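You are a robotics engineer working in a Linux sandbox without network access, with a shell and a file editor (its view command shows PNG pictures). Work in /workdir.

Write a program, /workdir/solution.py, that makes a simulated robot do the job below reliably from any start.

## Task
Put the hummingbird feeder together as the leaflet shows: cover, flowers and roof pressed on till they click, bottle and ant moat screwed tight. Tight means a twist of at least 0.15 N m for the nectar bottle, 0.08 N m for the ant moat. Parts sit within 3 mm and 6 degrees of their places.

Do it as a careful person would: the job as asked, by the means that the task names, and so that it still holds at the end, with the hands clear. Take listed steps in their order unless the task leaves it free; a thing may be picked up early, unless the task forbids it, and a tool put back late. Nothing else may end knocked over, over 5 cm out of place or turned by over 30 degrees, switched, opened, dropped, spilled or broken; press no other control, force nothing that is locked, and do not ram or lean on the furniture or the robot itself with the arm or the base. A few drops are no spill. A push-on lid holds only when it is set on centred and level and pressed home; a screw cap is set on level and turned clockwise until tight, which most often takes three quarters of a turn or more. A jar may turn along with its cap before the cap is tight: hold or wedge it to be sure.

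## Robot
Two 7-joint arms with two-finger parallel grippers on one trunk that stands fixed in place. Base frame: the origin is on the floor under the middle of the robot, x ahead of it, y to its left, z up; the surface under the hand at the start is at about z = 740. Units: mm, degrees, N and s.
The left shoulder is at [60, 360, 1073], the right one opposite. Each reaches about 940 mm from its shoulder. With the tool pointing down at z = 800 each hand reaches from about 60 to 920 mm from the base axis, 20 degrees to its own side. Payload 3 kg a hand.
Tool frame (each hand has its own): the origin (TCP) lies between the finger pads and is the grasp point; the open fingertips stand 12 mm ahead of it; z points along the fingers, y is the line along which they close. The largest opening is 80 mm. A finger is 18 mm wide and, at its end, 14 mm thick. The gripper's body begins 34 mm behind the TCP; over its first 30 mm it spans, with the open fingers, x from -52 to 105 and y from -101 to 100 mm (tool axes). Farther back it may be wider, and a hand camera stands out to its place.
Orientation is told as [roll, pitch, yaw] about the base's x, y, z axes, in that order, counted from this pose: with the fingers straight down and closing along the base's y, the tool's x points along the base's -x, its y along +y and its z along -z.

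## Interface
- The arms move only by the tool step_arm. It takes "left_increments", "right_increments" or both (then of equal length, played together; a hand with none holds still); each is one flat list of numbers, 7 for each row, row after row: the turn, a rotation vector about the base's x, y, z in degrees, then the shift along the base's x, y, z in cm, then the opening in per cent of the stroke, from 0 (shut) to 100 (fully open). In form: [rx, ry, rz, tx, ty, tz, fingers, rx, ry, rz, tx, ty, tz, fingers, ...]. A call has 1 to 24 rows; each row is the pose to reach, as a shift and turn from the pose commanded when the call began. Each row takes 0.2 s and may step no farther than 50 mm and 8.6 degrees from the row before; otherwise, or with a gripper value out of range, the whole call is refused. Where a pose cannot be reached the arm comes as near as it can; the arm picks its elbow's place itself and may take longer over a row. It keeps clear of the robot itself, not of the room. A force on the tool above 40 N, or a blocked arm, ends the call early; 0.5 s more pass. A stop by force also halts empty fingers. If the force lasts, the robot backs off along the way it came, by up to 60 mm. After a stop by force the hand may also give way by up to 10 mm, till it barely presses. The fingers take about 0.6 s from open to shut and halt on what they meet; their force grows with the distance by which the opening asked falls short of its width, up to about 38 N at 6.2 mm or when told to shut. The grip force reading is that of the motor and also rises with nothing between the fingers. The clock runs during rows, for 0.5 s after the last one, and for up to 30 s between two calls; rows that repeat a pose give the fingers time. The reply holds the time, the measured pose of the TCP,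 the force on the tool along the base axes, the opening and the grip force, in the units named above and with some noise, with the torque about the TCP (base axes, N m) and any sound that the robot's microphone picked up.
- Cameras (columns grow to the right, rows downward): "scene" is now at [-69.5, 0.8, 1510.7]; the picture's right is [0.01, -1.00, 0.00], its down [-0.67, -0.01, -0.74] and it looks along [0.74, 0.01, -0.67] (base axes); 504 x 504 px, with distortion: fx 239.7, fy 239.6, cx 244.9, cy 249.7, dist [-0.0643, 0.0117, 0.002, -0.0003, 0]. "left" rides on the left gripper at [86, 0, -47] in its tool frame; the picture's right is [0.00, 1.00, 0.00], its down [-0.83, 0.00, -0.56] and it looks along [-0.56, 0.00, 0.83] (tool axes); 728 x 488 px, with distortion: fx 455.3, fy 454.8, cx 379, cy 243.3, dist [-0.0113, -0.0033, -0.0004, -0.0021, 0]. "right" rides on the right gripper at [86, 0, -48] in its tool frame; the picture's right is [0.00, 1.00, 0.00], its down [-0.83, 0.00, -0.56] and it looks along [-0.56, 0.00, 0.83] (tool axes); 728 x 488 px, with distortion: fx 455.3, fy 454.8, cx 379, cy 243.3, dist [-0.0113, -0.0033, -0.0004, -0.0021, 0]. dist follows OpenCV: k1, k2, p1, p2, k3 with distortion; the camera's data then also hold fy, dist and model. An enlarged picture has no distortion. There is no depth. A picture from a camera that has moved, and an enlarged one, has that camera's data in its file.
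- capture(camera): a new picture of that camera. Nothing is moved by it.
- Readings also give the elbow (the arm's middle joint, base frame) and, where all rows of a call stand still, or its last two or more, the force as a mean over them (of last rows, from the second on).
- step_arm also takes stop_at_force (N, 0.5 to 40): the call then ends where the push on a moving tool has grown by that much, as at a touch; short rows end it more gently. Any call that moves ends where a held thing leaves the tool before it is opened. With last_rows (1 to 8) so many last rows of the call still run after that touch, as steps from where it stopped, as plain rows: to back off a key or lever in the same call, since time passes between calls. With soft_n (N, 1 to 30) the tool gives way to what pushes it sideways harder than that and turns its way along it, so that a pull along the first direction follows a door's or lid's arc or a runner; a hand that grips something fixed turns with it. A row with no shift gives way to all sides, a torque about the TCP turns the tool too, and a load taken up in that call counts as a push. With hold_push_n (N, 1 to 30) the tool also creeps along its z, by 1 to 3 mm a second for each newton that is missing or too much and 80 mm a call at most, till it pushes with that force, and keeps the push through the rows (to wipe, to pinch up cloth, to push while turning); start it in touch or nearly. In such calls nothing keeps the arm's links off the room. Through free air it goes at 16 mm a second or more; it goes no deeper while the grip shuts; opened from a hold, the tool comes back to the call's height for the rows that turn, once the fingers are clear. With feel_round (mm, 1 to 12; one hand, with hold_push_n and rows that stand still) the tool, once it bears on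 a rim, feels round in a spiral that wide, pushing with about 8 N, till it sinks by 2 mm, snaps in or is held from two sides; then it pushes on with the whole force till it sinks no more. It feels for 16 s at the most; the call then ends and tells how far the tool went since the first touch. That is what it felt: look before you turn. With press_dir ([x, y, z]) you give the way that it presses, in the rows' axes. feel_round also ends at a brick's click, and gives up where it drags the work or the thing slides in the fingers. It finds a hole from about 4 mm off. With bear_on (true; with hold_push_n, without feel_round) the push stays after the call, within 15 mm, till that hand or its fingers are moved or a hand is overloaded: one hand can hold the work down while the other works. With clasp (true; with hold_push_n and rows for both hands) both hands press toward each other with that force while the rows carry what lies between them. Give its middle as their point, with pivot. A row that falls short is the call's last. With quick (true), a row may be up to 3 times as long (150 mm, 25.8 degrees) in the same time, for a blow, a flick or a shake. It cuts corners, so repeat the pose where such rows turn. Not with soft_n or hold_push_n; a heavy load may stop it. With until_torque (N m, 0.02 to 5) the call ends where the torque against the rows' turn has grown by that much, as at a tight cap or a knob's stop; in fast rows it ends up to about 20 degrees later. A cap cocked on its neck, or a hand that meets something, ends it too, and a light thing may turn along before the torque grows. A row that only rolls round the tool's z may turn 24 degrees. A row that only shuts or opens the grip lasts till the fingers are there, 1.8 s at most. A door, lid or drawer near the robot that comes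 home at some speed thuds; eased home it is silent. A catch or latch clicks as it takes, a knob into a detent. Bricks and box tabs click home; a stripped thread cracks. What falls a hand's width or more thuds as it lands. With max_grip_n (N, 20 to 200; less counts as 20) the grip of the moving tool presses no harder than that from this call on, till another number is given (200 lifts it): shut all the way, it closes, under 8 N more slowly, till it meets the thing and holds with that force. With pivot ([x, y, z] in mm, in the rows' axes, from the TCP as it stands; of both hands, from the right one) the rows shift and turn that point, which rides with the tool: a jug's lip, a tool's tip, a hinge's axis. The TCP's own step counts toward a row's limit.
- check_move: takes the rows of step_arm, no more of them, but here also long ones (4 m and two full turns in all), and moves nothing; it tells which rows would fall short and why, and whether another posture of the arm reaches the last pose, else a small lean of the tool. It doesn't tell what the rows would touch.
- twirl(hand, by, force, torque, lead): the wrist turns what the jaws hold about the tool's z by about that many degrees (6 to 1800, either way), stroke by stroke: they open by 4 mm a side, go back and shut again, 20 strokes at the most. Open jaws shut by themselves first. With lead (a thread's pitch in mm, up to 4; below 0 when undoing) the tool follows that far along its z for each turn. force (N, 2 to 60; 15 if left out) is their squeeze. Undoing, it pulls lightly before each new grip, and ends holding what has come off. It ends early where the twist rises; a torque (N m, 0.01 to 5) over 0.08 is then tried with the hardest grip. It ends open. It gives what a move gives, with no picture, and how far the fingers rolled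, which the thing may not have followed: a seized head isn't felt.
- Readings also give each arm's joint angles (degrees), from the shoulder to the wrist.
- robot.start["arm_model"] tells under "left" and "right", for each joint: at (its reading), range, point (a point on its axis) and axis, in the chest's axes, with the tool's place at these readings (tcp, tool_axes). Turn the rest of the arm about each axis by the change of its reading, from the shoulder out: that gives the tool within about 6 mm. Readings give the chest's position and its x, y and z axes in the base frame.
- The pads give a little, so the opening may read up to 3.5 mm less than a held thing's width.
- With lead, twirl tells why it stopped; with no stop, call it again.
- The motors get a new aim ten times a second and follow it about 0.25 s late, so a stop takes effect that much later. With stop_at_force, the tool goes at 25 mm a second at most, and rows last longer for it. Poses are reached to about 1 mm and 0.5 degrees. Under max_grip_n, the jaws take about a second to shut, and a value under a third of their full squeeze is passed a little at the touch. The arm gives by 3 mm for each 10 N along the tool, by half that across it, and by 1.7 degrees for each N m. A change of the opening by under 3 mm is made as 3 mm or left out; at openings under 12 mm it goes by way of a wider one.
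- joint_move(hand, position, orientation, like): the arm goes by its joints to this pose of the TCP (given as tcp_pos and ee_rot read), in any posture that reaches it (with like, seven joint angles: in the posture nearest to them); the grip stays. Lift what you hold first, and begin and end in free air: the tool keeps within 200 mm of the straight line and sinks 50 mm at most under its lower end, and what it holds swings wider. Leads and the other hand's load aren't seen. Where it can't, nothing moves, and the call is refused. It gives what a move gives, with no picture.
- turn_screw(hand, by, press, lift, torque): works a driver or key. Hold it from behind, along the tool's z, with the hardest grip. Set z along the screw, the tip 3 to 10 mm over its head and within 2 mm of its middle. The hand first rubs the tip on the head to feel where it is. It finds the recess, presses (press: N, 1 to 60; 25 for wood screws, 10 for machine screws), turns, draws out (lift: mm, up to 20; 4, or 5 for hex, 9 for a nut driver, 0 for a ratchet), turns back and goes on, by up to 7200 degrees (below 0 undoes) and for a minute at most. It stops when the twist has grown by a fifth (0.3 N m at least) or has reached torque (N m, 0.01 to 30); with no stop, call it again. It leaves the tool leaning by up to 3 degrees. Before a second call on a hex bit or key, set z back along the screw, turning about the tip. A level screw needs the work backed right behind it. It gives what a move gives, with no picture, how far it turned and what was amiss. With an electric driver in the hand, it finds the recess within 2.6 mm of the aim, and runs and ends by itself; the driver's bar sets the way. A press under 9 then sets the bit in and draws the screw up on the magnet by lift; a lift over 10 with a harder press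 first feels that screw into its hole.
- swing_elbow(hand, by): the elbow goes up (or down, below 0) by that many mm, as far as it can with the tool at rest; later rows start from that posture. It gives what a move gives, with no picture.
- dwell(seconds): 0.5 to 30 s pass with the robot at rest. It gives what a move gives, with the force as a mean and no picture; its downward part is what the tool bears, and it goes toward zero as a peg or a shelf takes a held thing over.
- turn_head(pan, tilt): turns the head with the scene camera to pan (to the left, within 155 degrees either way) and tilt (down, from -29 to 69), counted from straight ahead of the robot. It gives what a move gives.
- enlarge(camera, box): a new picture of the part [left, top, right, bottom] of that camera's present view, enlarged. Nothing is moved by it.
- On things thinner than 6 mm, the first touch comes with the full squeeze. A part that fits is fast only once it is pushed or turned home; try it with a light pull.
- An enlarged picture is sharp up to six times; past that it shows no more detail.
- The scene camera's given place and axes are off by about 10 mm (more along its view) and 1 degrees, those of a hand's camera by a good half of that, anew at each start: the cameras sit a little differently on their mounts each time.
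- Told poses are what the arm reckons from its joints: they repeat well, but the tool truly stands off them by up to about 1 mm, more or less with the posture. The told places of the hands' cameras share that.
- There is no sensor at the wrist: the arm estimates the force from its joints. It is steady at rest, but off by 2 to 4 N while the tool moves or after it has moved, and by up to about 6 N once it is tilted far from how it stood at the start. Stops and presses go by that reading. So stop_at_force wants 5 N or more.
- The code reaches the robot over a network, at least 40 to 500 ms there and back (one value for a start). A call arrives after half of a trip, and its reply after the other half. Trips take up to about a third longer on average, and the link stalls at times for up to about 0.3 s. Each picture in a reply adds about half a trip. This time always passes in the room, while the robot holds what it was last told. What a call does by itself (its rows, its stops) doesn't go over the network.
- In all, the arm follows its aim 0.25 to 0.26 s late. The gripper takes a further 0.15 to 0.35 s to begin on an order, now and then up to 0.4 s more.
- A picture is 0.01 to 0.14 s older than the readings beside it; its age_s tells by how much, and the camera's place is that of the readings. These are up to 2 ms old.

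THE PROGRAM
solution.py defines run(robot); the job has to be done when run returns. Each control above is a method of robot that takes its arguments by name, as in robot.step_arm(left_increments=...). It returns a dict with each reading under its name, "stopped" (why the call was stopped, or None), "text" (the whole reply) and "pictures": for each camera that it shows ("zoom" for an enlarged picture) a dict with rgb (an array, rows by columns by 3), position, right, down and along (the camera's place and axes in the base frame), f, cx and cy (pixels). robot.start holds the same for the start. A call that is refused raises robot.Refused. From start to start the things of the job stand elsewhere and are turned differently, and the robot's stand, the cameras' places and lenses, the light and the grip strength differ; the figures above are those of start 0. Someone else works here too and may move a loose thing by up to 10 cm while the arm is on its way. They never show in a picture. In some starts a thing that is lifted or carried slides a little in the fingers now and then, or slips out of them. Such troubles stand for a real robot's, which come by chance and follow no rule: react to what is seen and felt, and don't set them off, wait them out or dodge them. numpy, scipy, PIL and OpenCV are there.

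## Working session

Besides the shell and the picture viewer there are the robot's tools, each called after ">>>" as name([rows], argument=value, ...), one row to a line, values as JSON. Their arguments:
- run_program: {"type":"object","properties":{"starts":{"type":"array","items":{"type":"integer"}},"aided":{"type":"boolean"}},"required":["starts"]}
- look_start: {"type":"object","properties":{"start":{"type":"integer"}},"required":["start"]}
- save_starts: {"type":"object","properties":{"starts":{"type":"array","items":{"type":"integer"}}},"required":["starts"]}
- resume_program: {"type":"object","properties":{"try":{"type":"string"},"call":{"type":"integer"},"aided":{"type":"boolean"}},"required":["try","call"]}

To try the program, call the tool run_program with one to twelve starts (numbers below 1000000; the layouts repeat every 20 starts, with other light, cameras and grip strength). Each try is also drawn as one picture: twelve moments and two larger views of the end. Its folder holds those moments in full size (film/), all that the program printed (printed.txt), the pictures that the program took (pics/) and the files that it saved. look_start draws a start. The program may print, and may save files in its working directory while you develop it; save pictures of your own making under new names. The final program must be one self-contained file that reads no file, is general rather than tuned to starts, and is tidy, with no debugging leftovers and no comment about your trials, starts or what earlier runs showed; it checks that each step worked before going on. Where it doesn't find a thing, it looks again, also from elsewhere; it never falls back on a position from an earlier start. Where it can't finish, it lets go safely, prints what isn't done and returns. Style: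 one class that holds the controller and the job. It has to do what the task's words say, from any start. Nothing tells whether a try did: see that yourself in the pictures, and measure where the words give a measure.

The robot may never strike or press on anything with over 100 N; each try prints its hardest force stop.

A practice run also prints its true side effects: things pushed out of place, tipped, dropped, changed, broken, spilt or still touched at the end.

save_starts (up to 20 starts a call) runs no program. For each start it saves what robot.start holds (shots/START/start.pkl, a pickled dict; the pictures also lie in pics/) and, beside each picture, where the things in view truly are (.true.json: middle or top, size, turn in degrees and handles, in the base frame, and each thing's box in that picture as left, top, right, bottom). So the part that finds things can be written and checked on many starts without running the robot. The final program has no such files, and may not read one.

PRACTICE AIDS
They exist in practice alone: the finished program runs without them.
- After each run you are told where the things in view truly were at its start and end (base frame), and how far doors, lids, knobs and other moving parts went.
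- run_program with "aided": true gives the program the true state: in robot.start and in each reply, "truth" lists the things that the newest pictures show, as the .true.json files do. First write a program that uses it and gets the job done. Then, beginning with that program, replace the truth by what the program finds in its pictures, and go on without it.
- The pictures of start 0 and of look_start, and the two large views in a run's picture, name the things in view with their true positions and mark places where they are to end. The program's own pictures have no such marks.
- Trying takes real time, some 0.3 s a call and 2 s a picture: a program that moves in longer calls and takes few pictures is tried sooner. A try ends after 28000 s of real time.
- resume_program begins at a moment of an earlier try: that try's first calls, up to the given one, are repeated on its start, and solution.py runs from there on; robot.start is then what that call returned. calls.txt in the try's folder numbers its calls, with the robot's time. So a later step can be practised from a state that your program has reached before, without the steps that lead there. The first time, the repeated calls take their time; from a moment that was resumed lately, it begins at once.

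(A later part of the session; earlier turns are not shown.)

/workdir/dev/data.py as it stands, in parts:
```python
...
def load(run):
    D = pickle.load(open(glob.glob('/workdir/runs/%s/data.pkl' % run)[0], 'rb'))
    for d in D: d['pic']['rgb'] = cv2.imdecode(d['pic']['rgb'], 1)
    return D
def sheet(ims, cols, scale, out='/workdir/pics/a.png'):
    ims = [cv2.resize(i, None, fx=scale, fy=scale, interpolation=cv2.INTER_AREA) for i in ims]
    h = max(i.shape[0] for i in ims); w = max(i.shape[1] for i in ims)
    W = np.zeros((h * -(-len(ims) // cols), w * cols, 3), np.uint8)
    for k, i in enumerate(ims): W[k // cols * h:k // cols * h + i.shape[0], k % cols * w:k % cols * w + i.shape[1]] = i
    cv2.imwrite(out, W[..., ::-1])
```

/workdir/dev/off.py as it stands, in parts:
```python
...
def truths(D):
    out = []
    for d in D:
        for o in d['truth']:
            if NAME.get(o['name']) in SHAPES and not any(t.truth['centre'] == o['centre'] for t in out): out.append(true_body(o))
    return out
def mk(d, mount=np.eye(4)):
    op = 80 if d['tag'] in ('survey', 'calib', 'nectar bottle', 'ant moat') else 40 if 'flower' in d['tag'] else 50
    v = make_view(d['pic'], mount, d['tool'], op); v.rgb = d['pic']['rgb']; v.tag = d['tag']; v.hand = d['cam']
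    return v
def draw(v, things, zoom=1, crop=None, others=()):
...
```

```bash
cd /workdir; ls; ls src dev; wc -l src/*; cat src/a_geom.py
```

```text
dev
pics
runs
shots
solution.py
src
start0
tab.py
dev:
base.py
calib.py
cam17_basin.npy
cam17_cover.npy
collect.py
data.py
e1.py
e10.py
e11.py
e12.py
e13.py
e2.py
e3.py
e4.py
e5.py
e6.py
e7.py
e8.py
e9.py
last.sh
meas.py
mont.py
mounts.pkl
off.py
prof.py
top.py

src:
a_geom.py
b_shapes.py
c_vision.py
   82 src/a_geom.py
   97 src/b_shapes.py
  282 src/c_vision.py
  461 total
"""Put the hummingbird feeder together with two arms and their hand cameras.

Lengths are in mm and angles in degrees. A pose is a 4 x 4 matrix in the base
frame; a part's own frame has its origin under its foot and z along its axis.
"""
from types import SimpleNamespace

import cv2
import numpy as np
from scipy.spatial.transform import Rotation

# ------------------------------------------------------------------ geometry

UP = np.array([0.0, 0.0, 1.0])
POINT_DOWN = np.diag([-1.0, 1.0, -1.0, 1.0])
TABLE = 740.0
SHOULDER = {"left": np.array([60.0, 360.0, 1073.0]), "right": np.array([60.0, -360.0, 1073.0])}
MIDDLE_TWIST = {"left": -45.0, "right": 45.0}


def pose(place=(0, 0, 0), turn=(0, 0, 0)):
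    """The pose with this origin and this rotation vector."""
    result = np.eye(4)
    result[:3, :3] = Rotation.from_rotvec(turn, degrees=True).as_matrix()
    result[:3, 3] = place
    return result


def spin(angle):
    return pose(turn=(0, 0, angle))


def rise(height):
    return pose((0, 0, height))


def tool_pose(place, yaw=0.0, lean=(0, 0, 0)):
    return pose(place, lean) @ spin(yaw) @ POINT_DOWN


def inverse(frame):
    return np.linalg.inv(frame)


def carried(frame, points):
    return np.asarray(points, float) @ frame[:3, :3].T + frame[:3, 3]


def length(vectors):
    return np.linalg.norm(vectors, axis=-1)


def unit(vectors):
    return vectors / np.maximum(length(vectors), 1e-9)[..., None]


def wrapped(angle, period=360.0):
    return (angle + period / 2) % period - period / 2


def bearing(vector):
    return np.degrees(np.arctan2(vector[1], vector[0]))


def lean_of(axis):
    """The shortest turn that takes the vertical to this axis."""
    return unit(np.cross(UP, axis)) * np.degrees(np.arccos(np.clip(axis[2], -1, 1)))


def tilt_of(frame):
    return np.degrees(np.arccos(np.clip(frame[2, 2], -1, 1)))


def turn_between(first, second):
    return Rotation.from_matrix(second[:3, :3] @ first[:3, :3].T).as_rotvec(degrees=True)


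def around(radius, count, height=0.0):
    angles = np.linspace(0, 2 * np.pi, count, endpoint=False)
    return np.c_[radius * np.cos(angles), radius * np.sin(angles), np.full(count, height)]
```

```bash
cd /workdir; cat src/b_shapes.py; cat src/c_vision.py
```

```text
# -------------------------------------------------------------------- shapes

GRAIN = 4  # cells per mm in the cross-section of a turned solid


def turned(outline, colour, centre=(0, 0, 0)):
    """A solid of revolution from its (radius, height) outline, given anticlockwise."""
    outline = np.array(outline, float)
    section = np.zeros(np.ceil((outline.max(0)[::-1] + 3) * GRAIN).astype(int), np.uint8)
    corners = outline + [0, 1] - [2, 0] * (outline[:, :1] == 0)
    cv2.fillPoly(section, [np.round(corners * GRAIN * 16).astype(np.int32)], 1, shift=4)
    section = cv2.erode(section, np.ones((3, 3), np.uint8)) > 0
    return SimpleNamespace(outline=outline, colour=colour, centre=np.array(centre, float),
                           section=section)


def within(solid, points):
    local = points - solid.centre
    rows, columns = solid.section.shape
    row = np.clip((local[..., 2] + 1) * GRAIN + 0.5, 0, rows - 1).astype(int)
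    column = np.minimum(np.hypot(local[..., 0], local[..., 1]) * GRAIN + 0.5, columns - 1)
    return solid.section[row, column.astype(int)]


def shape(solids, spacing, lines=(), period=None):
    """A part made of turned solids and straight edges, sampled for matching with pictures."""
    edges, tangents, skin, colours = [], [], [], []
    for solid in solids:
        rest = [other for other in solids if other is not solid]
        for (r0, z0), (r1, z1) in zip(solid.outline, np.roll(solid.outline, -1, 0)):
            if r0 > 0:
                ring = around(r0, max(10, int(2 * np.pi * r0 / spacing)), z0)
                for other in rest:
                    for step in (-0.6, 0.6):
                        ring = ring[~within(other, ring + solid.centre + step * UP)]
                edges.append(ring + solid.centre)
                tangents.append(unit(np.cross(UP, ring)))
            bands = round(np.hypot(r1 - r0, z1 - z0) / (2 * spacing) + 0.2) if r0 + r1 else 0
            for share in (np.arange(bands) + 0.5) / max(bands, 1):
                radius, height = r0 + share * (r1 - r0), z0 + share * (z1 - z0)
                ring = around(radius, max(3, int(np.pi * radius / spacing)), height)
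                skin.append(ring + solid.centre)
                colours += [solid.colour] * len(ring)
    for start, end in np.array(lines, float):
        points = np.linspace(start, end, max(3, int(length(end - start) / spacing)))
        edges.append(points)
        tangents.append(np.tile(unit(end - start), (len(points), 1)))
    edges = np.vstack(edges)
    centre = UP * edges[:, 2].max() / 2
    return SimpleNamespace(solids=solids, spacing=spacing, period=period, edges=edges,
                           tangents=np.vstack(tangents), skin=np.vstack(skin),
                           colours=np.array(colours), centre=centre,
                           radius=length(edges - centre).max(), height=2 * centre[2])


def tube(inner, outer, bottom, top):
    return [(inner, bottom), (outer, bottom), (outer, top), (inner, top)]


def tray_rim(half_x=124.0, half_y=149.0, top=9.0, corner=14.0):
    return [((sx * half_x, corner - half_y, top), (sx * half_x, half_y - corner, top))
            for sx in (-1, 1)] + [
        ((corner - half_x, sy * half_y, top), (half_x - corner, sy * half_y, top))
        for sy in (-1, 1)]


PORTS = around(39.5, 5)
SPOKES = [carried(spin(72 * k), [(64, side, 7), (79.5, side, 7)])
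          for k in range(5) for side in (-3, 3)]
SOCKETS = [(-82, 112, 0), (-82, 56, 0), (-90, 0, 0), (-82, -56, 0), (-82, -112, 0)]
SHAPES = {
    "basin": shape([turned([(0, 0), (64, 0), (64, 10.3), (55.6, 10.3), (55.3, 33.7),
                            (53.4, 33.7), (53.4, 4), (0, 4)], "red")], 4),
    "ring": shape([turned([(80.5, 0), (87.7, 0), (87.7, 11), (82.1, 11), (80.5, 9.4)], "black"),
                   turned([(56.9, 0), (62.8, 0), (62.8, 8), (58, 8), (56.9, 6.9)], "black")],
                  5, SPOKES, period=72),
    "cover": shape([turned([(0, 0), (52.5, 0), (52.5, 5.8), (57.5, 5.8), (57.5, 11), (53.7, 14.1),
                            (19.4, 14.1), (19.4, 36), (15.8, 36), (14.5, 34.7), (14.5, 15),
                            (0, 15)], "red")]
                   + [turned([(4.8, 14.1), (9, 14.1), (9, 17), (6, 17), (4.8, 15.8)], "red", port)
                      for port in PORTS], 3, period=72),
    "flower": shape([turned([(0, 0), (4.2, 0), (4.4, 9), (8.5, 11), (8.5, 19), (0, 19)], "yellow"),
                     turned([(0, 19), (5.6, 19), (5, 22), (1.6, 24), (0, 24)], "white")]
                    + [turned(tube(0, 7.4, 11, 19), "yellow", petal) for petal in around(7.6, 5)],
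                    1.3, period=72),
    "washer": shape([turned(tube(7.2, 13.56, 0, 5.2), "white")], 1.5),
    "bottle": shape([turned([(0, 0), (13, 0), (13, 22), (27.6, 40.6), (27.6, 126), (25.9, 128),
                             (0, 128)], "teal")], 3),
    "roof": shape([turned([(0, 0), (31.85, 0), (31.85, 12.2), (12.85, 20.2), (12.85, 33.7),
                           (3, 33.7), (3, 46), (0, 46)], "copper")], 2.5),
    "moat": shape([turned([(0, 0), (12, 0), (12, 16), (24.85, 16), (24.85, 40), (21.85, 40),
                           (21.85, 19.5), (4, 19.5), (4, 44), (0, 44)], "red")], 2.5),
    "flower tray": shape([turned(tube(5.5, 11, 4, 16), "brown", socket) for socket in SOCKETS],
                         3, tray_rim(), period=360),
}


# -------------------------------------------------------------------- vision


def body(kind, frame):
    return SimpleNamespace(kind=kind, shape=SHAPES[kind], pose=frame)


def middle(thing):
    return carried(thing.pose, thing.shape.centre)


def ramp(values, low, high):
    return np.clip((values - low) / (high - low), 0, 1)


def colour_maps(rgb):
    """For each colour of the kit, how well each pixel agrees with it (0 to 1)."""
    smooth = cv2.GaussianBlur(rgb.astype(np.float32) / 255, (0, 0), 1.0)
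    hue, saturation, value = cv2.split(cv2.cvtColor(smooth, cv2.COLOR_RGB2HSV))

    def near(wanted, width, slope):
        return ramp(abs(wrapped(hue - wanted)), width + slope, width)

    return {
        "red": near(357, 12, 5) * ramp(saturation, 0.35, 0.5),
        "yellow": near(48, 13, 5) * ramp(saturation, 0.4, 0.6),
        "teal": near(165, 40, 20) * ramp(saturation, 0.06, 0.14),
        "copper": near(20, 10, 6) * ramp(saturation, 0.4, 0.55),
        "brown": near(30, 15, 10) * ramp(saturation, 0.15, 0.3),
        "white": ramp(saturation, 0.4, 0.25) * ramp(value, 0.45, 0.6),
        "black": ramp(saturation, 0.45, 0.3) * ramp(value, 0.55, 0.4),
    }


def make_view(picture, mount, tool=None, opening=0.0):
    """A picture made ready for matching; mount corrects the camera's told pose."""
    told = np.eye(4)
    told[:3] = np.column_stack([picture[key] for key in ("right", "down", "along", "position")])
    image = cv2.GaussianBlur(np.sqrt(picture["rgb"].astype(np.float32) / 255), (0, 0), 0.9)
    dx, dy = (cv2.Sobel(image, -1, *order, scale=1 / 8) for order in ((1, 0), (0, 1)))
    direction = np.dstack([(dx * dx - dy * dy).sum(2), 2 * (dx * dy).sum(2)])
    strength = length(direction)[..., None]
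    view = SimpleNamespace(
        told=told, camera=told @ mount, tool=tool, image=image, focal=picture["f"],
        centre=np.array([picture["cx"], picture["cy"]]), colours=colour_maps(picture["rgb"]),
        directions=direction / (strength + 0.015 ** 2), free=np.zeros(image.shape[:2], np.uint8))
    view.free[4:-4, 4:-4] = 1
    for side in (-1, 1) if tool is not None else ():
        for outline in ([(0, 13), (16, 13), (17, -8), (0, -8)],
                        [(2, -8), (17, -8), (30, -26), (30, -40), (2, -40)]):
            corners = [(x, side * (opening / 2 + y - 0.5), z) for y, z in outline for x in (-11, 11)]
            hull = cv2.convexHull(project(view, carried(tool, corners))[0].astype(np.int32))
            cv2.fillConvexPoly(view.free, hull, 0)
    return view


def project(view, points):
    """The pixels of these points, and how many pixels a mm covers there."""
    local = (points - view.camera[:3, 3]) @ view.camera[:3, :3]
    scale = view.focal / np.maximum(local[..., 2], 1.0)
    return local[..., :2] * scale[..., None] + view.centre, scale


def on_level(view, pixels, height):
    """Where the rays through these pixels meet the level plane at this height."""
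    rays = np.c_[(pixels - view.centre) / view.focal, np.ones(len(pixels))] @ view.camera[:3, :3].T
    eye = view.camera[:3, 3]
    return eye + rays * ((height - eye[2]) / np.minimum(rays[:, 2], -1e-3))[:, None]


def sample(image, pixels, mode=cv2.INTER_LINEAR):
    grid = pixels.astype(np.float32).reshape(len(pixels), -1, 2)
    values = cv2.remap(image, grid, None, mode, borderMode=cv2.BORDER_CONSTANT)
    return values.reshape(pixels.shape[:-1] + image.shape[2:])


def hidden(points, eye, things):
    """Which points are screened from the eye by these things."""
    screened = np.zeros(len(points), bool)
    for thing in things:
        back = inverse(thing.pose)
        starts = carried(back, points)
        rays = unit(carried(back, eye) - starts)
        offsets = thing.shape.centre - starts
        nearest = (offsets * rays).sum(1)
        half = np.sqrt(np.maximum(thing.shape.radius ** 2 - length(offsets) ** 2 + nearest ** 2, 0))
        meets = np.flatnonzero((half > 0) & (nearest + half > 0.6) & ~screened)
        steps = np.linspace(np.maximum(nearest - half, 0.6)[meets], (nearest + half)[meets],
                            int(np.clip(2 * thing.shape.radius, 40, 120)), axis=1)
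        path = starts[meets, None] + rays[meets, None] * steps[..., None]
        for solid in thing.shape.solids:
            screened[meets] |= within(solid, path).any(1)
    return screened


def contour(thing, view, others=()):
    """The thing's edges and flanks that the camera can see: points and tangents."""
    eye = view.camera[:3, 3]
    points, tangents = [thing.shape.edges], [thing.shape.tangents]
    for solid in thing.shape.solids:
        x, y, z = carried(inverse(thing.pose), eye) - solid.centre
        for (r0, z0), (r1, z1) in zip(solid.outline, np.roll(solid.outline, -1, 0)):
            count = int(np.hypot(r1 - r0, z1 - z0) / thing.shape.spacing)
            if z1 <= z0 or count < 2:
                continue
            cosine = (r0 + (r1 - r0) / (z1 - z0) * (z - z0)) / max(np.hypot(x, y), 1e-6)
            for side in (-1, 1) if abs(cosine) < 1 else ():
                angle = np.arctan2(y, x) + side * np.arccos(cosine)
                ends = [(r * np.cos(angle), r * np.sin(angle), h) for r, h in ((r0, z0), (r1, z1))]
                points.append(np.linspace(*ends, count + 2)[1:-1] + solid.centre)
                tangents.append(np.tile(unit(np.subtract(*ends)), (count, 1)))
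    points = carried(thing.pose, np.vstack(points))
    seen = ~hidden(points, eye, [thing, *others])
    return points[seen], np.vstack(tangents)[seen] @ thing.pose[:3, :3].T


def skin(thing, view, others=()):
    """Points of the thing's surface that the camera can see, and their colours."""
    points = carried(thing.pose, thing.shape.skin)
    seen = ~hidden(points, view.camera[:3, 3], [thing, *others])
    return points[seen], thing.shape.colours[seen]


def normals_of(view, points, tangents):
    along = unit(project(view, points + 0.1 * tangents)[0] - project(view, points)[0])
    return np.stack([along[..., 1], -along[..., 0]], -1)


def match_edges(view, points, tangents, reach):
    """For each contour point, the offset across it to the picture's edge, and a weight."""
    pixels, scale = project(view, points)
    normals = normals_of(view, points, tangents)
    window = np.maximum(reach * scale, 2.0)
    steps = np.linspace(-1.2, 1.2, 37)
    across = pixels[:, None] + normals[:, None] * np.outer(window, steps)[..., None]
    beside = normals[:, None, ::-1] * [-1.2, 1.2]
    profile = sum(sample(view.image, across + k * beside) for k in (-1, 0, 1)) / 3
    slope = length(profile[:, 2:] - profile[:, :-2]) / (window * (steps[2] - steps[0]))[:, None]
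    peaks = (slope[:, 1:-1] >= slope[:, 2:]) & (slope[:, 1:-1] > slope[:, :-2])
    best = (peaks * slope[:, 1:-1] * np.exp(-steps[2:-2] ** 2)).argmax(1)
    rows = np.arange(len(points))
    before, peak, after = (slope[rows, best + k] for k in range(3))
    shift = np.clip(0.5 * (before - after) / (before - 2 * peak + after - 1e-9), -1, 1)
    offsets = (steps[best + 2] + shift * (steps[1] - steps[0])) * window
    found = pixels + normals * offsets[:, None]
    doubled = np.c_[normals[:, 0] ** 2 - normals[:, 1] ** 2, 2 * normals.prod(1)]
    aligned = (unit(sample(view.directions, found)) * doubled).sum(1)
    free = sample(view.free, pixels, cv2.INTER_NEAREST) * sample(view.free, found, cv2.INTER_NEAREST)
    weights = peaks[rows, best] * ramp(peak, 0.003, 0.025) * ramp(aligned, 0.3, 0.8) * free
    return SimpleNamespace(points=points, pixels=pixels, scale=scale, normals=normals,
                           offsets=offsets, weights=weights, free=free > 0)


def fit(thing, views, slack, others=(), axes=None, reach=2.5, shifts=None):
    """Lay the thing's contour on the edges in the views.

    slack is how far it may be from its present pose: three shifts and three turns, along the
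    given axes. Given the shifts at which each view shows the thing, the camera's pose on its
    hand is adjusted to explain them, and that correction is returned.
    """
    axes = np.eye(3) if axes is None else axes[:3, :3]
    mount_slack = np.array([4, 4, 7, 0.7, 0.7, 0.7]) * (1e-4 if shifts is None else 1)
    spread = np.r_[slack, mount_slack, [0.3] * 3 * len(views)]
    start, centre, cameras = thing.pose, middle(thing), [view.camera for view in views]
    state = np.zeros(len(spread))
    state[12:] = 0 if shifts is None else np.ravel(shifts)
    for window in reach * np.array([1, 0.7, 0.5, 0.35, 0.25, 0.2, 0.2]):
        matrix, vector = np.diag(spread ** -2.0), -state / spread ** 2
        for k, view in enumerate(views):
            points, tangents = contour(thing, view, others)
            if len(points) < 8:
                continue
            own = slice(12 + 3 * k, 15 + 3 * k)
            found = match_edges(view, points + state[own], tangents, window)
            turn, eye = view.camera[:3, :3], view.camera[:3, 3]
            depthwise = -((found.pixels - view.centre) * found.normals).sum(1) / view.focal
            pull = np.c_[found.normals, depthwise] @ turn.T
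            rows = np.zeros((len(points), len(state)))
            rows[:, :3], rows[:, own], rows[:, 6:9] = pull @ axes, pull, -pull @ turn
            rows[:, 3:6] = np.radians(np.cross(points - middle(thing), pull)) @ axes
            rows[:, 9:12] = -np.radians(np.cross(points - eye, pull)) @ turn
            rows *= found.scale[:, None]
            tolerance = np.maximum(0.4 * window * found.scale, 0.6)
            weights = found.weights / (1 + (found.offsets / tolerance) ** 2)
            weights *= min(1, 60 / max(found.weights.sum(), 1)) / 0.5 ** 2
            matrix += rows.T @ (rows * weights[:, None])
            vector += rows.T @ (weights * found.offsets)
        state += np.linalg.solve(matrix, vector)
        thing.pose = pose(centre + axes @ state[:3], axes @ state[3:6]) @ pose(-centre) @ start
        for view, camera in zip(views, cameras):
            view.camera = camera @ pose(state[6:9], state[9:12])
    return pose(state[6:9], state[9:12])


def agreement(thing, view, others=()):
    """How well the view bears the thing out: the shares of its edges and colours found."""
    points, tangents = contour(thing, view, others)
    spots, colours = skin(thing, view, others)
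    if len(points) < 8 or len(spots) < 4:
        return 0.0, 0.0
    found = match_edges(view, points, tangents, 0.6)
    pixels = project(view, spots)[0]
    free = sample(view.free, pixels, cv2.INTER_NEAREST) > 0
    if found.free.sum() < max(8, 0.15 * len(points)) or free.sum() < 4:
        return 0.0, 0.0
    close = ramp(abs(found.offsets) / np.maximum(0.5 * found.scale, 1.2), 1.5, 0.7)
    matching = sum((sample(view.colours[name], pixels) * (colours == name))[free].sum()
                   for name in set(colours))
    return (np.sqrt(found.weights) * close).sum() / found.free.sum(), matching / free.sum()


def resting(kind, tilt, heading, level):
    """The pose of a part that rests on this level, tipped by tilt, its middle over the origin."""
    frame = spin(heading) @ pose(turn=(0, -tilt, 0))
    frame[:2, 3] = -carried(frame, SHAPES[kind].centre)[:2]
    frame[2, 3] = level - carried(frame, SHAPES[kind].edges)[:, 2].min()
    return frame


def rests(kind, level, tilts):
    """The ways in which a part can rest on a level with these tilts."""
    part = SHAPES[kind]
    headings = {True: np.arange(0, part.period or 1, min(18, 300 / part.radius)),
                False: np.arange(0, 360, min(15, 600 / part.radius))}
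    return [resting(kind, tilt, heading, level) for tilt in tilts
            for heading in headings[tilt % 180 == 0]]


def disc(radius, step):
    line = step * np.arange(-(radius // step), radius // step + 1)
    grid = np.stack(np.meshgrid(line, line, [0.0]), -1).reshape(-1, 3)
    return grid[length(grid) <= radius]


def thinned(count, most):
    return np.unique(np.linspace(0, count - 1, min(count, most)).astype(int))


def scan(kind, view, frames, shifts, step, others=()):
    """Try each frame at each shift; gives scores by frame and shift."""
    anchor = shifts.mean(0)
    blur = max(0.4 * step * project(view, frames[0][:3, 3] + anchor)[1], 0.6)
    field = cv2.GaussianBlur(view.directions * view.free[..., None], (0, 0), blur)
    field *= 1 / max(np.percentile(length(field[::3, ::3]), 99), 0.1)
    scores = np.zeros((len(frames), len(shifts)))
    for score, frame in zip(scores, frames):
        thing = body(kind, pose(anchor) @ frame)
        points, tangents = contour(thing, view, others)
        spots, colours = skin(thing, view, others)
        if len(points) < 8 or len(spots) < 4:
            continue
        tint, seen = 0.0, 4.0
        for k in thinned(len(spots), 36):
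            pixels = project(view, spots[k] - anchor + shifts)[0][None]
            free = sample(view.free, pixels, cv2.INTER_NEAREST)[0]
            tint, seen = tint + free * sample(view.colours[colours[k]], pixels)[0], seen + free
        tint /= seen
        likely = np.argsort(-tint)[:6000]
        likely = likely[tint[likely] >= 0.4 * tint.max()]
        chosen = thinned(len(points), 180)
        moved = points[chosen, None] - anchor + shifts[likely]
        normals = normals_of(view, moved, tangents[chosen, None])
        pixels = project(view, moved)[0]
        doubled = np.stack([normals[..., 0] ** 2 - normals[..., 1] ** 2, 2 * normals.prod(-1)], -1)
        seen = sample(view.free, pixels, cv2.INTER_NEAREST).sum(0) + 0.15 * len(chosen)
        score[likely] = (sample(field, pixels) * doubled).sum((0, 2)) / seen * (0.3 + tint[likely])
    return scores


def recognise(kind, view, frames, shifts, step, slack, others=(), axes=None, tries=4):
    """The best fit to the view that grows out of the most promising frames and shifts."""
    scores = scan(kind, view, frames, shifts, step, others)
    best = None
    for k in np.argsort(-scores.max(1))[:tries]:
        thing = body(kind, pose(shifts[scores[k].argmax()]) @ frames[k])
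        fit(thing, [view], slack, others, axes, reach=1.2 * step)
        thing.edges, thing.tint = agreement(thing, view, others)
        if best is None or thing.edges * thing.tint > best.edges * best.tint:
            best = thing
    return best
```

```bash
cd /workdir; cat dev/collect.py; cat dev/data.py; cat dev/off.py; cat dev/calib.py
```

```text
import numpy as np, pickle, cv2
from scipy.spatial.transform import Rotation
SHOULDER = {'left': np.array([60.0, 360, 1073]), 'right': np.array([60.0, -360, 1073])}
MID_TWIST = {'left': -45.0, 'right': 45.0}
FLIP = np.diag([-1.0, 1, -1, 1])
def pose(xyz=(0, 0, 0), turn=(0, 0, 0)):
    T = np.eye(4); T[:3, :3] = Rotation.from_rotvec(turn, degrees=True).as_matrix(); T[:3, 3] = xyz
    return T
def spin(d): return pose(turn=(0, 0, d))
def tool(xyz, yaw=0.0, lean=(0, 0, 0)): return pose(xyz, lean) @ spin(yaw) @ FLIP
def wrap(a, period=360.0): return (a + period / 2) % period - period / 2
def bearing(v): return np.degrees(np.arctan2(v[1], v[0]))
def split(hand, T):
    back = -T[:3, 2]
    axis = np.cross([0, 0, 1], back)
    lean = axis / max(np.linalg.norm(axis), 1e-9) * np.degrees(np.arccos(np.clip(back[2], -1, 1)))
    yaw = bearing((pose(turn=-lean) @ T @ FLIP)[:3, 0])
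    mid = bearing(T[:3, 3] + 210 * back - SHOULDER[hand]) + MID_TWIST[hand]
    return np.r_[T[:3, 3], lean, mid + wrap(yaw - mid)]
def stretch(hand, T):
    v = (T[:3, 3] - 210 * T[:3, 2] - SHOULDER[hand]) @ T[:3, :3]
    return np.hypot(v[2], np.hypot(v[0], v[1]) - 88)
def glide(hand, A, B, step=45.0):
    a, b = split(hand, A), split(hand, B)
    d = b - a
    n = int(np.ceil(max(np.linalg.norm(d[:3]) / step, (np.linalg.norm(d[3:6]) + abs(d[6])) / 8.2, 0.1)))
    s = np.cumsum(np.r_[0.3, 0.7, np.ones(max(n - 2, 0)), 0.7, 0.3]) if n > 1 else np.array([0.5, 1])
    return [tool(q[:3], q[6], q[3:6]) for q in a + np.outer(s / s[-1], d)]
class C:
    def __init__(s, robot):
        s.robot = robot; s.r = robot.start; s.aim = {h: s.pose(h) for h in SHOULDER}; s.D = []; s.truth = []
    def pose(s, h):
        T = pose(s.r[h + '_tcp_pos']); T[:3, :3] = Rotation.from_euler('xyz', s.r[h + '_ee_rot'], degrees=True).as_matrix()
        return T @ FLIP
    def move(s, h, *Ts, opening=80):
        P = []; A = s.aim[h]
        for B in Ts: P += glide(h, A, B); A = B
        for i in range(0, len(P), 24):
            A = s.aim[h]; rows = []
            for T in P[i:i + 24]:
                rows += [*Rotation.from_matrix(T[:3, :3] @ A[:3, :3].T).as_rotvec(degrees=True), *(T[:3, 3] - A[:3, 3]) / 10, opening / .8]
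            s.r = s.robot.step_arm(**{h + '_increments': [float(x) for x in rows]})
            s.aim[h] = T
            if s.r['stopped'] or 'out of reach' in s.r['text']:
                print('STOP', s.r['stopped'], s.r['text'][-300:]); s.aim[h] = s.pose(h); return
        q = split(h, T); m = s.pose(h)
        pass
    def shot(s, cam, tag, box=None):
        box = box or ([0, 0, 504, 504] if cam == 'scene' else [0, 0, 728, 488])
        r = s.robot.enlarge(camera=cam, box=box)
        pic = dict(r['pictures']['zoom']); pic['rgb'] = cv2.imencode('.png', pic['rgb'])[1]
        t = r['truth']; t = t['things'] if isinstance(t, dict) else t
        s.D.append(dict(cam=cam, tag=tag, pic=pic, truth=t, tool=None if cam == 'scene' else s.pose(cam), time=s.r['time']))
        for o in t:
            same = [k for k in s.truth if k['name'] == o['name']]
            if same and min(np.linalg.norm(np.subtract(k['centre'], o['centre'])) for k in same) > 2: print('MOVED', s.r['time'], o)
            if not any(np.linalg.norm(np.subtract(k['centre'], o['centre'])) <= 2 for k in same): s.truth.append(o)
def run(robot):
    c = C(robot)
    t = robot.start['truth']; c.truth = list(t['things'] if isinstance(t, dict) else t); T0 = list(c.truth)
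    S = {'left': tool((450, 400, 1150)), 'right': tool((360, -140, 1150))}
    for h in ('left', 'right'): c.move(h, S[h]); c.shot(h, 'survey')
    P = {'left': tool((380, 600, 1050)), 'right': tool((380, -520, 1050))}
    for h in ('left', 'right'): c.move(h, P[h])
    c.shot('scene', 'scene', [90, 120, 420, 340])
    def calib(h, o):
        p = np.array([*o['centre'][:2], o['foot_top_z'][1]]); az = bearing(p - SHOULDER[h]) + MID_TWIST[h]
        for tw, off, pitch in ((-135, (0, 0, 130), 0), (-45, (30, 40, 190), 0), (45, (0, -40, 130), 15), (135, (0, 0, 130), 0), (135, (50, 0, 170), -15)):
            T = pose(p) @ spin(az + tw) @ pose(turn=(0, pitch, 0)) @ tool(np.multiply(off, [-1, 1, 1]))
            while stretch(h, T) > 700: T[:2, 3] -= 0.02 * (T[:2, 3] - SHOULDER[h][:2])
            c.move(h, T); c.shot(h, 'calib')
    def hover(h, o, dz, tw, opening):
        p = np.array([*o['centre'][:2], o['foot_top_z'][1]])
        T = tool(p + [0, 0, dz], bearing(p - SHOULDER[h]) + tw)
        while stretch(h, T) > 700: T[:2, 3] -= 0.02 * (T[:2, 3] - SHOULDER[h][:2])
        hi = 920 if h == 'right' else 850
        A = c.aim[h].copy(); A[2, 3] = max(A[2, 3], hi); B = T.copy(); B[2, 3] = max(B[2, 3], hi)
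        c.move(h, A, B, T, opening=opening); c.shot(h, o['name'])
    get = lambda n: [o for o in T0 if n in o['name'] and 'tray' not in o['name']]
    calib('left', get('basin')[0])
    for n, dz in (('ring', 130), ('washer', 60), ('roof', 60)):
        for o in get(n): hover('left', o, dz, 0, 50)
    c.move('left', P['left'])
    A = c.aim['right'].copy(); c.move('right', tool((550, -150, 1000)))
    calib('right', get('cover')[0])
    for n, dz in (('bottle', 50), ('moat', 90)):
        for o in get(n): hover('right', o, dz, 0, 80)
    F = get('flower'); F.sort(key=lambda o: -o['tilt'])
    for o in F[:4]:
        hover('right', o, 100, 0, 40)
        if o['tilt'] or o is F[1]: hover('right', o, 85, 90, 40)
    pickle.dump(c.D, open('data.pkl', 'wb'))
import pickle, cv2, glob, numpy as np
def load(run):
    D = pickle.load(open(glob.glob('/workdir/runs/%s/data.pkl' % run)[0], 'rb'))
    for d in D: d['pic']['rgb'] = cv2.imdecode(d['pic']['rgb'], 1)
    return D
def sheet(ims, cols, scale, out='/workdir/pics/a.png'):
    ims = [cv2.resize(i, None, fx=scale, fy=scale, interpolation=cv2.INTER_AREA) for i in ims]
    h = max(i.shape[0] for i in ims); w = max(i.shape[1] for i in ims)
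    W = np.zeros((h * -(-len(ims) // cols), w * cols, 3), np.uint8)
    for k, i in enumerate(ims): W[k // cols * h:k // cols * h + i.shape[0], k % cols * w:k % cols * w + i.shape[1]] = i
    cv2.imwrite(out, W[..., ::-1])
import sys; sys.path.insert(0, '/workdir/dev')
from data import *
import pickle, time
SRC = ''.join(open('/workdir/src/%s.py' % n).read() for n in ('a_geom', 'b_shapes', 'c_vision'))
exec(compile(SRC, 'src', 'exec'))
RUNS = ['018_start%d' % s for s in (2, 10, 11, 16)] + ['019_start%d' % s for s in (24, 27, 28, 32, 35, 39)]
NAME = {'feeder basin': 'basin', 'perch ring': 'ring', 'neck washer': 'washer', 'feeder cover': 'cover', 'feeder flower': 'flower', 'nectar bottle': 'bottle', 'copper roof': 'roof', 'ant moat': 'moat', 'flower tray': 'flower tray', 'perch tray': 'perch tray'}
def true_body(o):
    k = NAME[o['name']]
    y = o['yaw'] + (-90 if k == 'cover' else 90 if 'tray' in k else 0)
    b = body(k, pose([*o['centre'][:2], o['foot_top_z'][0]], (0, 0, y))); b.truth = o
    return b
def truths(D):
    out = []
    for d in D:
        for o in d['truth']:
            if NAME.get(o['name']) in SHAPES and not any(t.truth['centre'] == o['centre'] for t in out): out.append(true_body(o))
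    return out
def mk(d, mount=np.eye(4)):
    op = 80 if d['tag'] in ('survey', 'calib', 'nectar bottle', 'ant moat') else 40 if 'flower' in d['tag'] else 50
    v = make_view(d['pic'], mount, d['tool'], op); v.rgb = d['pic']['rgb']; v.tag = d['tag']; v.hand = d['cam']
    return v
def draw(v, things, zoom=1, crop=None, others=()):
    im = v.rgb.copy(); im[v.free == 0] //= 2
    o = np.zeros(2)
    if crop is not None:
        c = project(v, middle(crop))[0]; s = crop.shape.radius * project(v, middle(crop))[1] * 1.25
        zoom = 200 / s; o = c - s
        im = cv2.warpAffine(im, np.array([[zoom, 0, -o[0] * zoom], [0, zoom, -o[1] * zoom]]), (400, 400), flags=cv2.INTER_CUBIC)
    for t in things:
        P, _ = contour(t, v, [k for k in list(things) + list(others) if k is not t])
        for x, y in (project(v, P)[0] - o) * zoom:
            if abs(x) < 3000 and abs(y) < 3000: cv2.circle(im, (int(round(x * 8)), int(round(y * 8))), 7, (0, 255, 0), -1, cv2.LINE_AA, 3)
    return im
from off import *
def calibrate(b, V, oth):
    S = []
    for v in V:
        c = recognise(b.kind, v, [rise(z) @ b.pose for z in range(-12, 13, 3)], disc(26, 2), 2, [5, 5, 4, 1, 1, 3], oth)
        S.append(c.pose[:3, 3] - b.pose[:3, 3])
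    m = fit(b, V, [10, 10, 1, .01, .01, 3], oth, reach=2, shifts=S)
    return m
if __name__ == '__main__':
  M = {}
  for run in RUNS:
    D = load(run); T = truths(D)
    for h, k in (('left', 'basin'), ('right', 'cover')):
        V = [mk(d) for d in D if d['tag'] == 'calib' and d['cam'] == h]
        b = [t for t in T if t.kind == k][0]; oth = [t for t in T if t.kind in ('bottle', 'moat')]
        p0 = b.pose.copy(); t0 = time.time()
        m = calibrate(b, V, oth)
        M[run, h] = m
        print(run, h, m[:3, 3].round(1), turn_between(np.eye(4), m).round(2), (b.pose - p0)[:3, 3].round(1), [round(float(agreement(b, v, oth)[0]), 2) for v in V], round(time.time() - t0, 1))
  pickle.dump(M, open('/workdir/dev/mounts.pkl', 'wb'))
```

```bash
cd /workdir/dev; cat > t1.py <<'E'
from off import *
M = pickle.load(open('mounts.pkl','rb'))
run = '019_start24'
D = load(run); T = truths(D)
for d in D: print(d['cam'], d['tag'], None if d['tool'] is None else d['tool'][:3,3].round())
for t in T: print(t.truth)
ims=[draw(mk(d, M[run,d['cam']]), T) for d in D[:2]]
sheet(ims,1,1.4)
E
python3 t1.py
```

```text
left survey [ 450.  400. 1150.]
right survey [ 360. -140. 1150.]
scene scene None
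left calib [764. 192. 903.]
left calib [811. 212. 964.]
left calib [746. 158. 900.]
left calib [765. 192. 904.]
left calib [744. 102. 925.]
left perch ring [740. 530. 894.]
left neck washer [668. 386. 818.]
left copper roof [793. 384. 852.]
right calib [764. -52. 910.]
right calib [720. -26. 971.]
right calib [759. -19. 906.]
right calib [764. -52. 910.]
right calib [717. -71. 932.]
right nectar bottle [ 781. -161.  922.]
right ant moat [ 722. -232.  896.]
right feeder flower [ 652. -155.  873.]
right feeder flower [ 652. -154.  858.]
right feeder flower [636. -16. 871.]
right feeder flower [636. -16. 856.]
right feeder flower [528. -60. 864.]
right feeder flower [ 606. -123.  868.]
{'name': 'feeder basin', 'centre': [765.0, 192.0, 757.0], 'size': [128.0, 128.0, 34.0], 'yaw': 100.0, 'tilt': 0, 'foot_top_z': [740.0, 774.0]}
{'name': 'perch ring', 'centre': [740.0, 530.0, 757.0], 'size': [176.0, 176.0, 11.0], 'yaw': -91.0, 'tilt': 0, 'foot_top_z': [752.0, 763.0]}
{'name': 'neck washer', 'centre': [668.0, 386.0, 754.0], 'size': [27.0, 27.0, 5.0], 'yaw': -91.0, 'tilt': 0, 'foot_top_z': [752.0, 757.0]}
{'name': 'feeder cover', 'centre': [764.0, -51.0, 762.0], 'size': [116.0, 116.0, 36.0], 'yaw': -89.0, 'tilt': 0, 'foot_top_z': [744.0, 780.0]}
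{'name': 'feeder flower', 'centre': [636.0, -16.0, 759.0], 'size': [30.0, 28.0, 24.0], 'yaw': -89.0, 'tilt': 0, 'foot_top_z': [747.0, 771.0]}
{'name': 'feeder flower', 'centre': [528.0, -60.0, 752.0], 'size': [30.0, 28.0, 24.0], 'yaw': -70.0, 'tilt': 0, 'foot_top_z': [740.0, 764.0]}
{'name': 'feeder flower', 'centre': [606.0, -123.0, 756.0], 'size': [30.0, 28.0, 24.0], 'yaw': -156.0, 'tilt': 0, 'foot_top_z': [744.0, 768.0]}
{'name': 'feeder flower', 'centre': [652.0, -155.0, 755.0], 'size': [30.0, 28.0, 24.0], 'yaw': 5.0, 'tilt': 49, 'foot_top_z': [736.0, 773.0]}
{'name': 'feeder flower', 'centre': [641.0, -240.0, 759.0], 'size': [30.0, 28.0, 24.0], 'yaw': 3.0, 'tilt': 0, 'foot_top_z': [747.0, 771.0]}
{'name': 'nectar bottle', 'centre': [781.0, -161.0, 808.0], 'size': [56.0, 56.0, 128.0], 'yaw': -89.0, 'tilt': 0, 'foot_top_z': [744.0, 872.0]}
{'name': 'copper roof', 'centre': [793.0, 384.0, 769.0], 'size': [64.0, 64.0, 46.0], 'yaw': -91.0, 'tilt': 0, 'foot_top_z': [746.0, 792.0]}
{'name': 'ant moat', 'centre': [722.0, -232.0, 775.0], 'size': [50.0, 50.0, 62.0], 'yaw': -89.0, 'tilt': 0, 'foot_top_z': [744.0, 806.0]}
{'name': 'flower tray', 'centre': [720.0, -127.0, 751.0], 'size': [300.0, 250.0, 22.0], 'yaw': -89.0, 'tilt': 0, 'foot_top_z': [740.0, 762.0]}
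```

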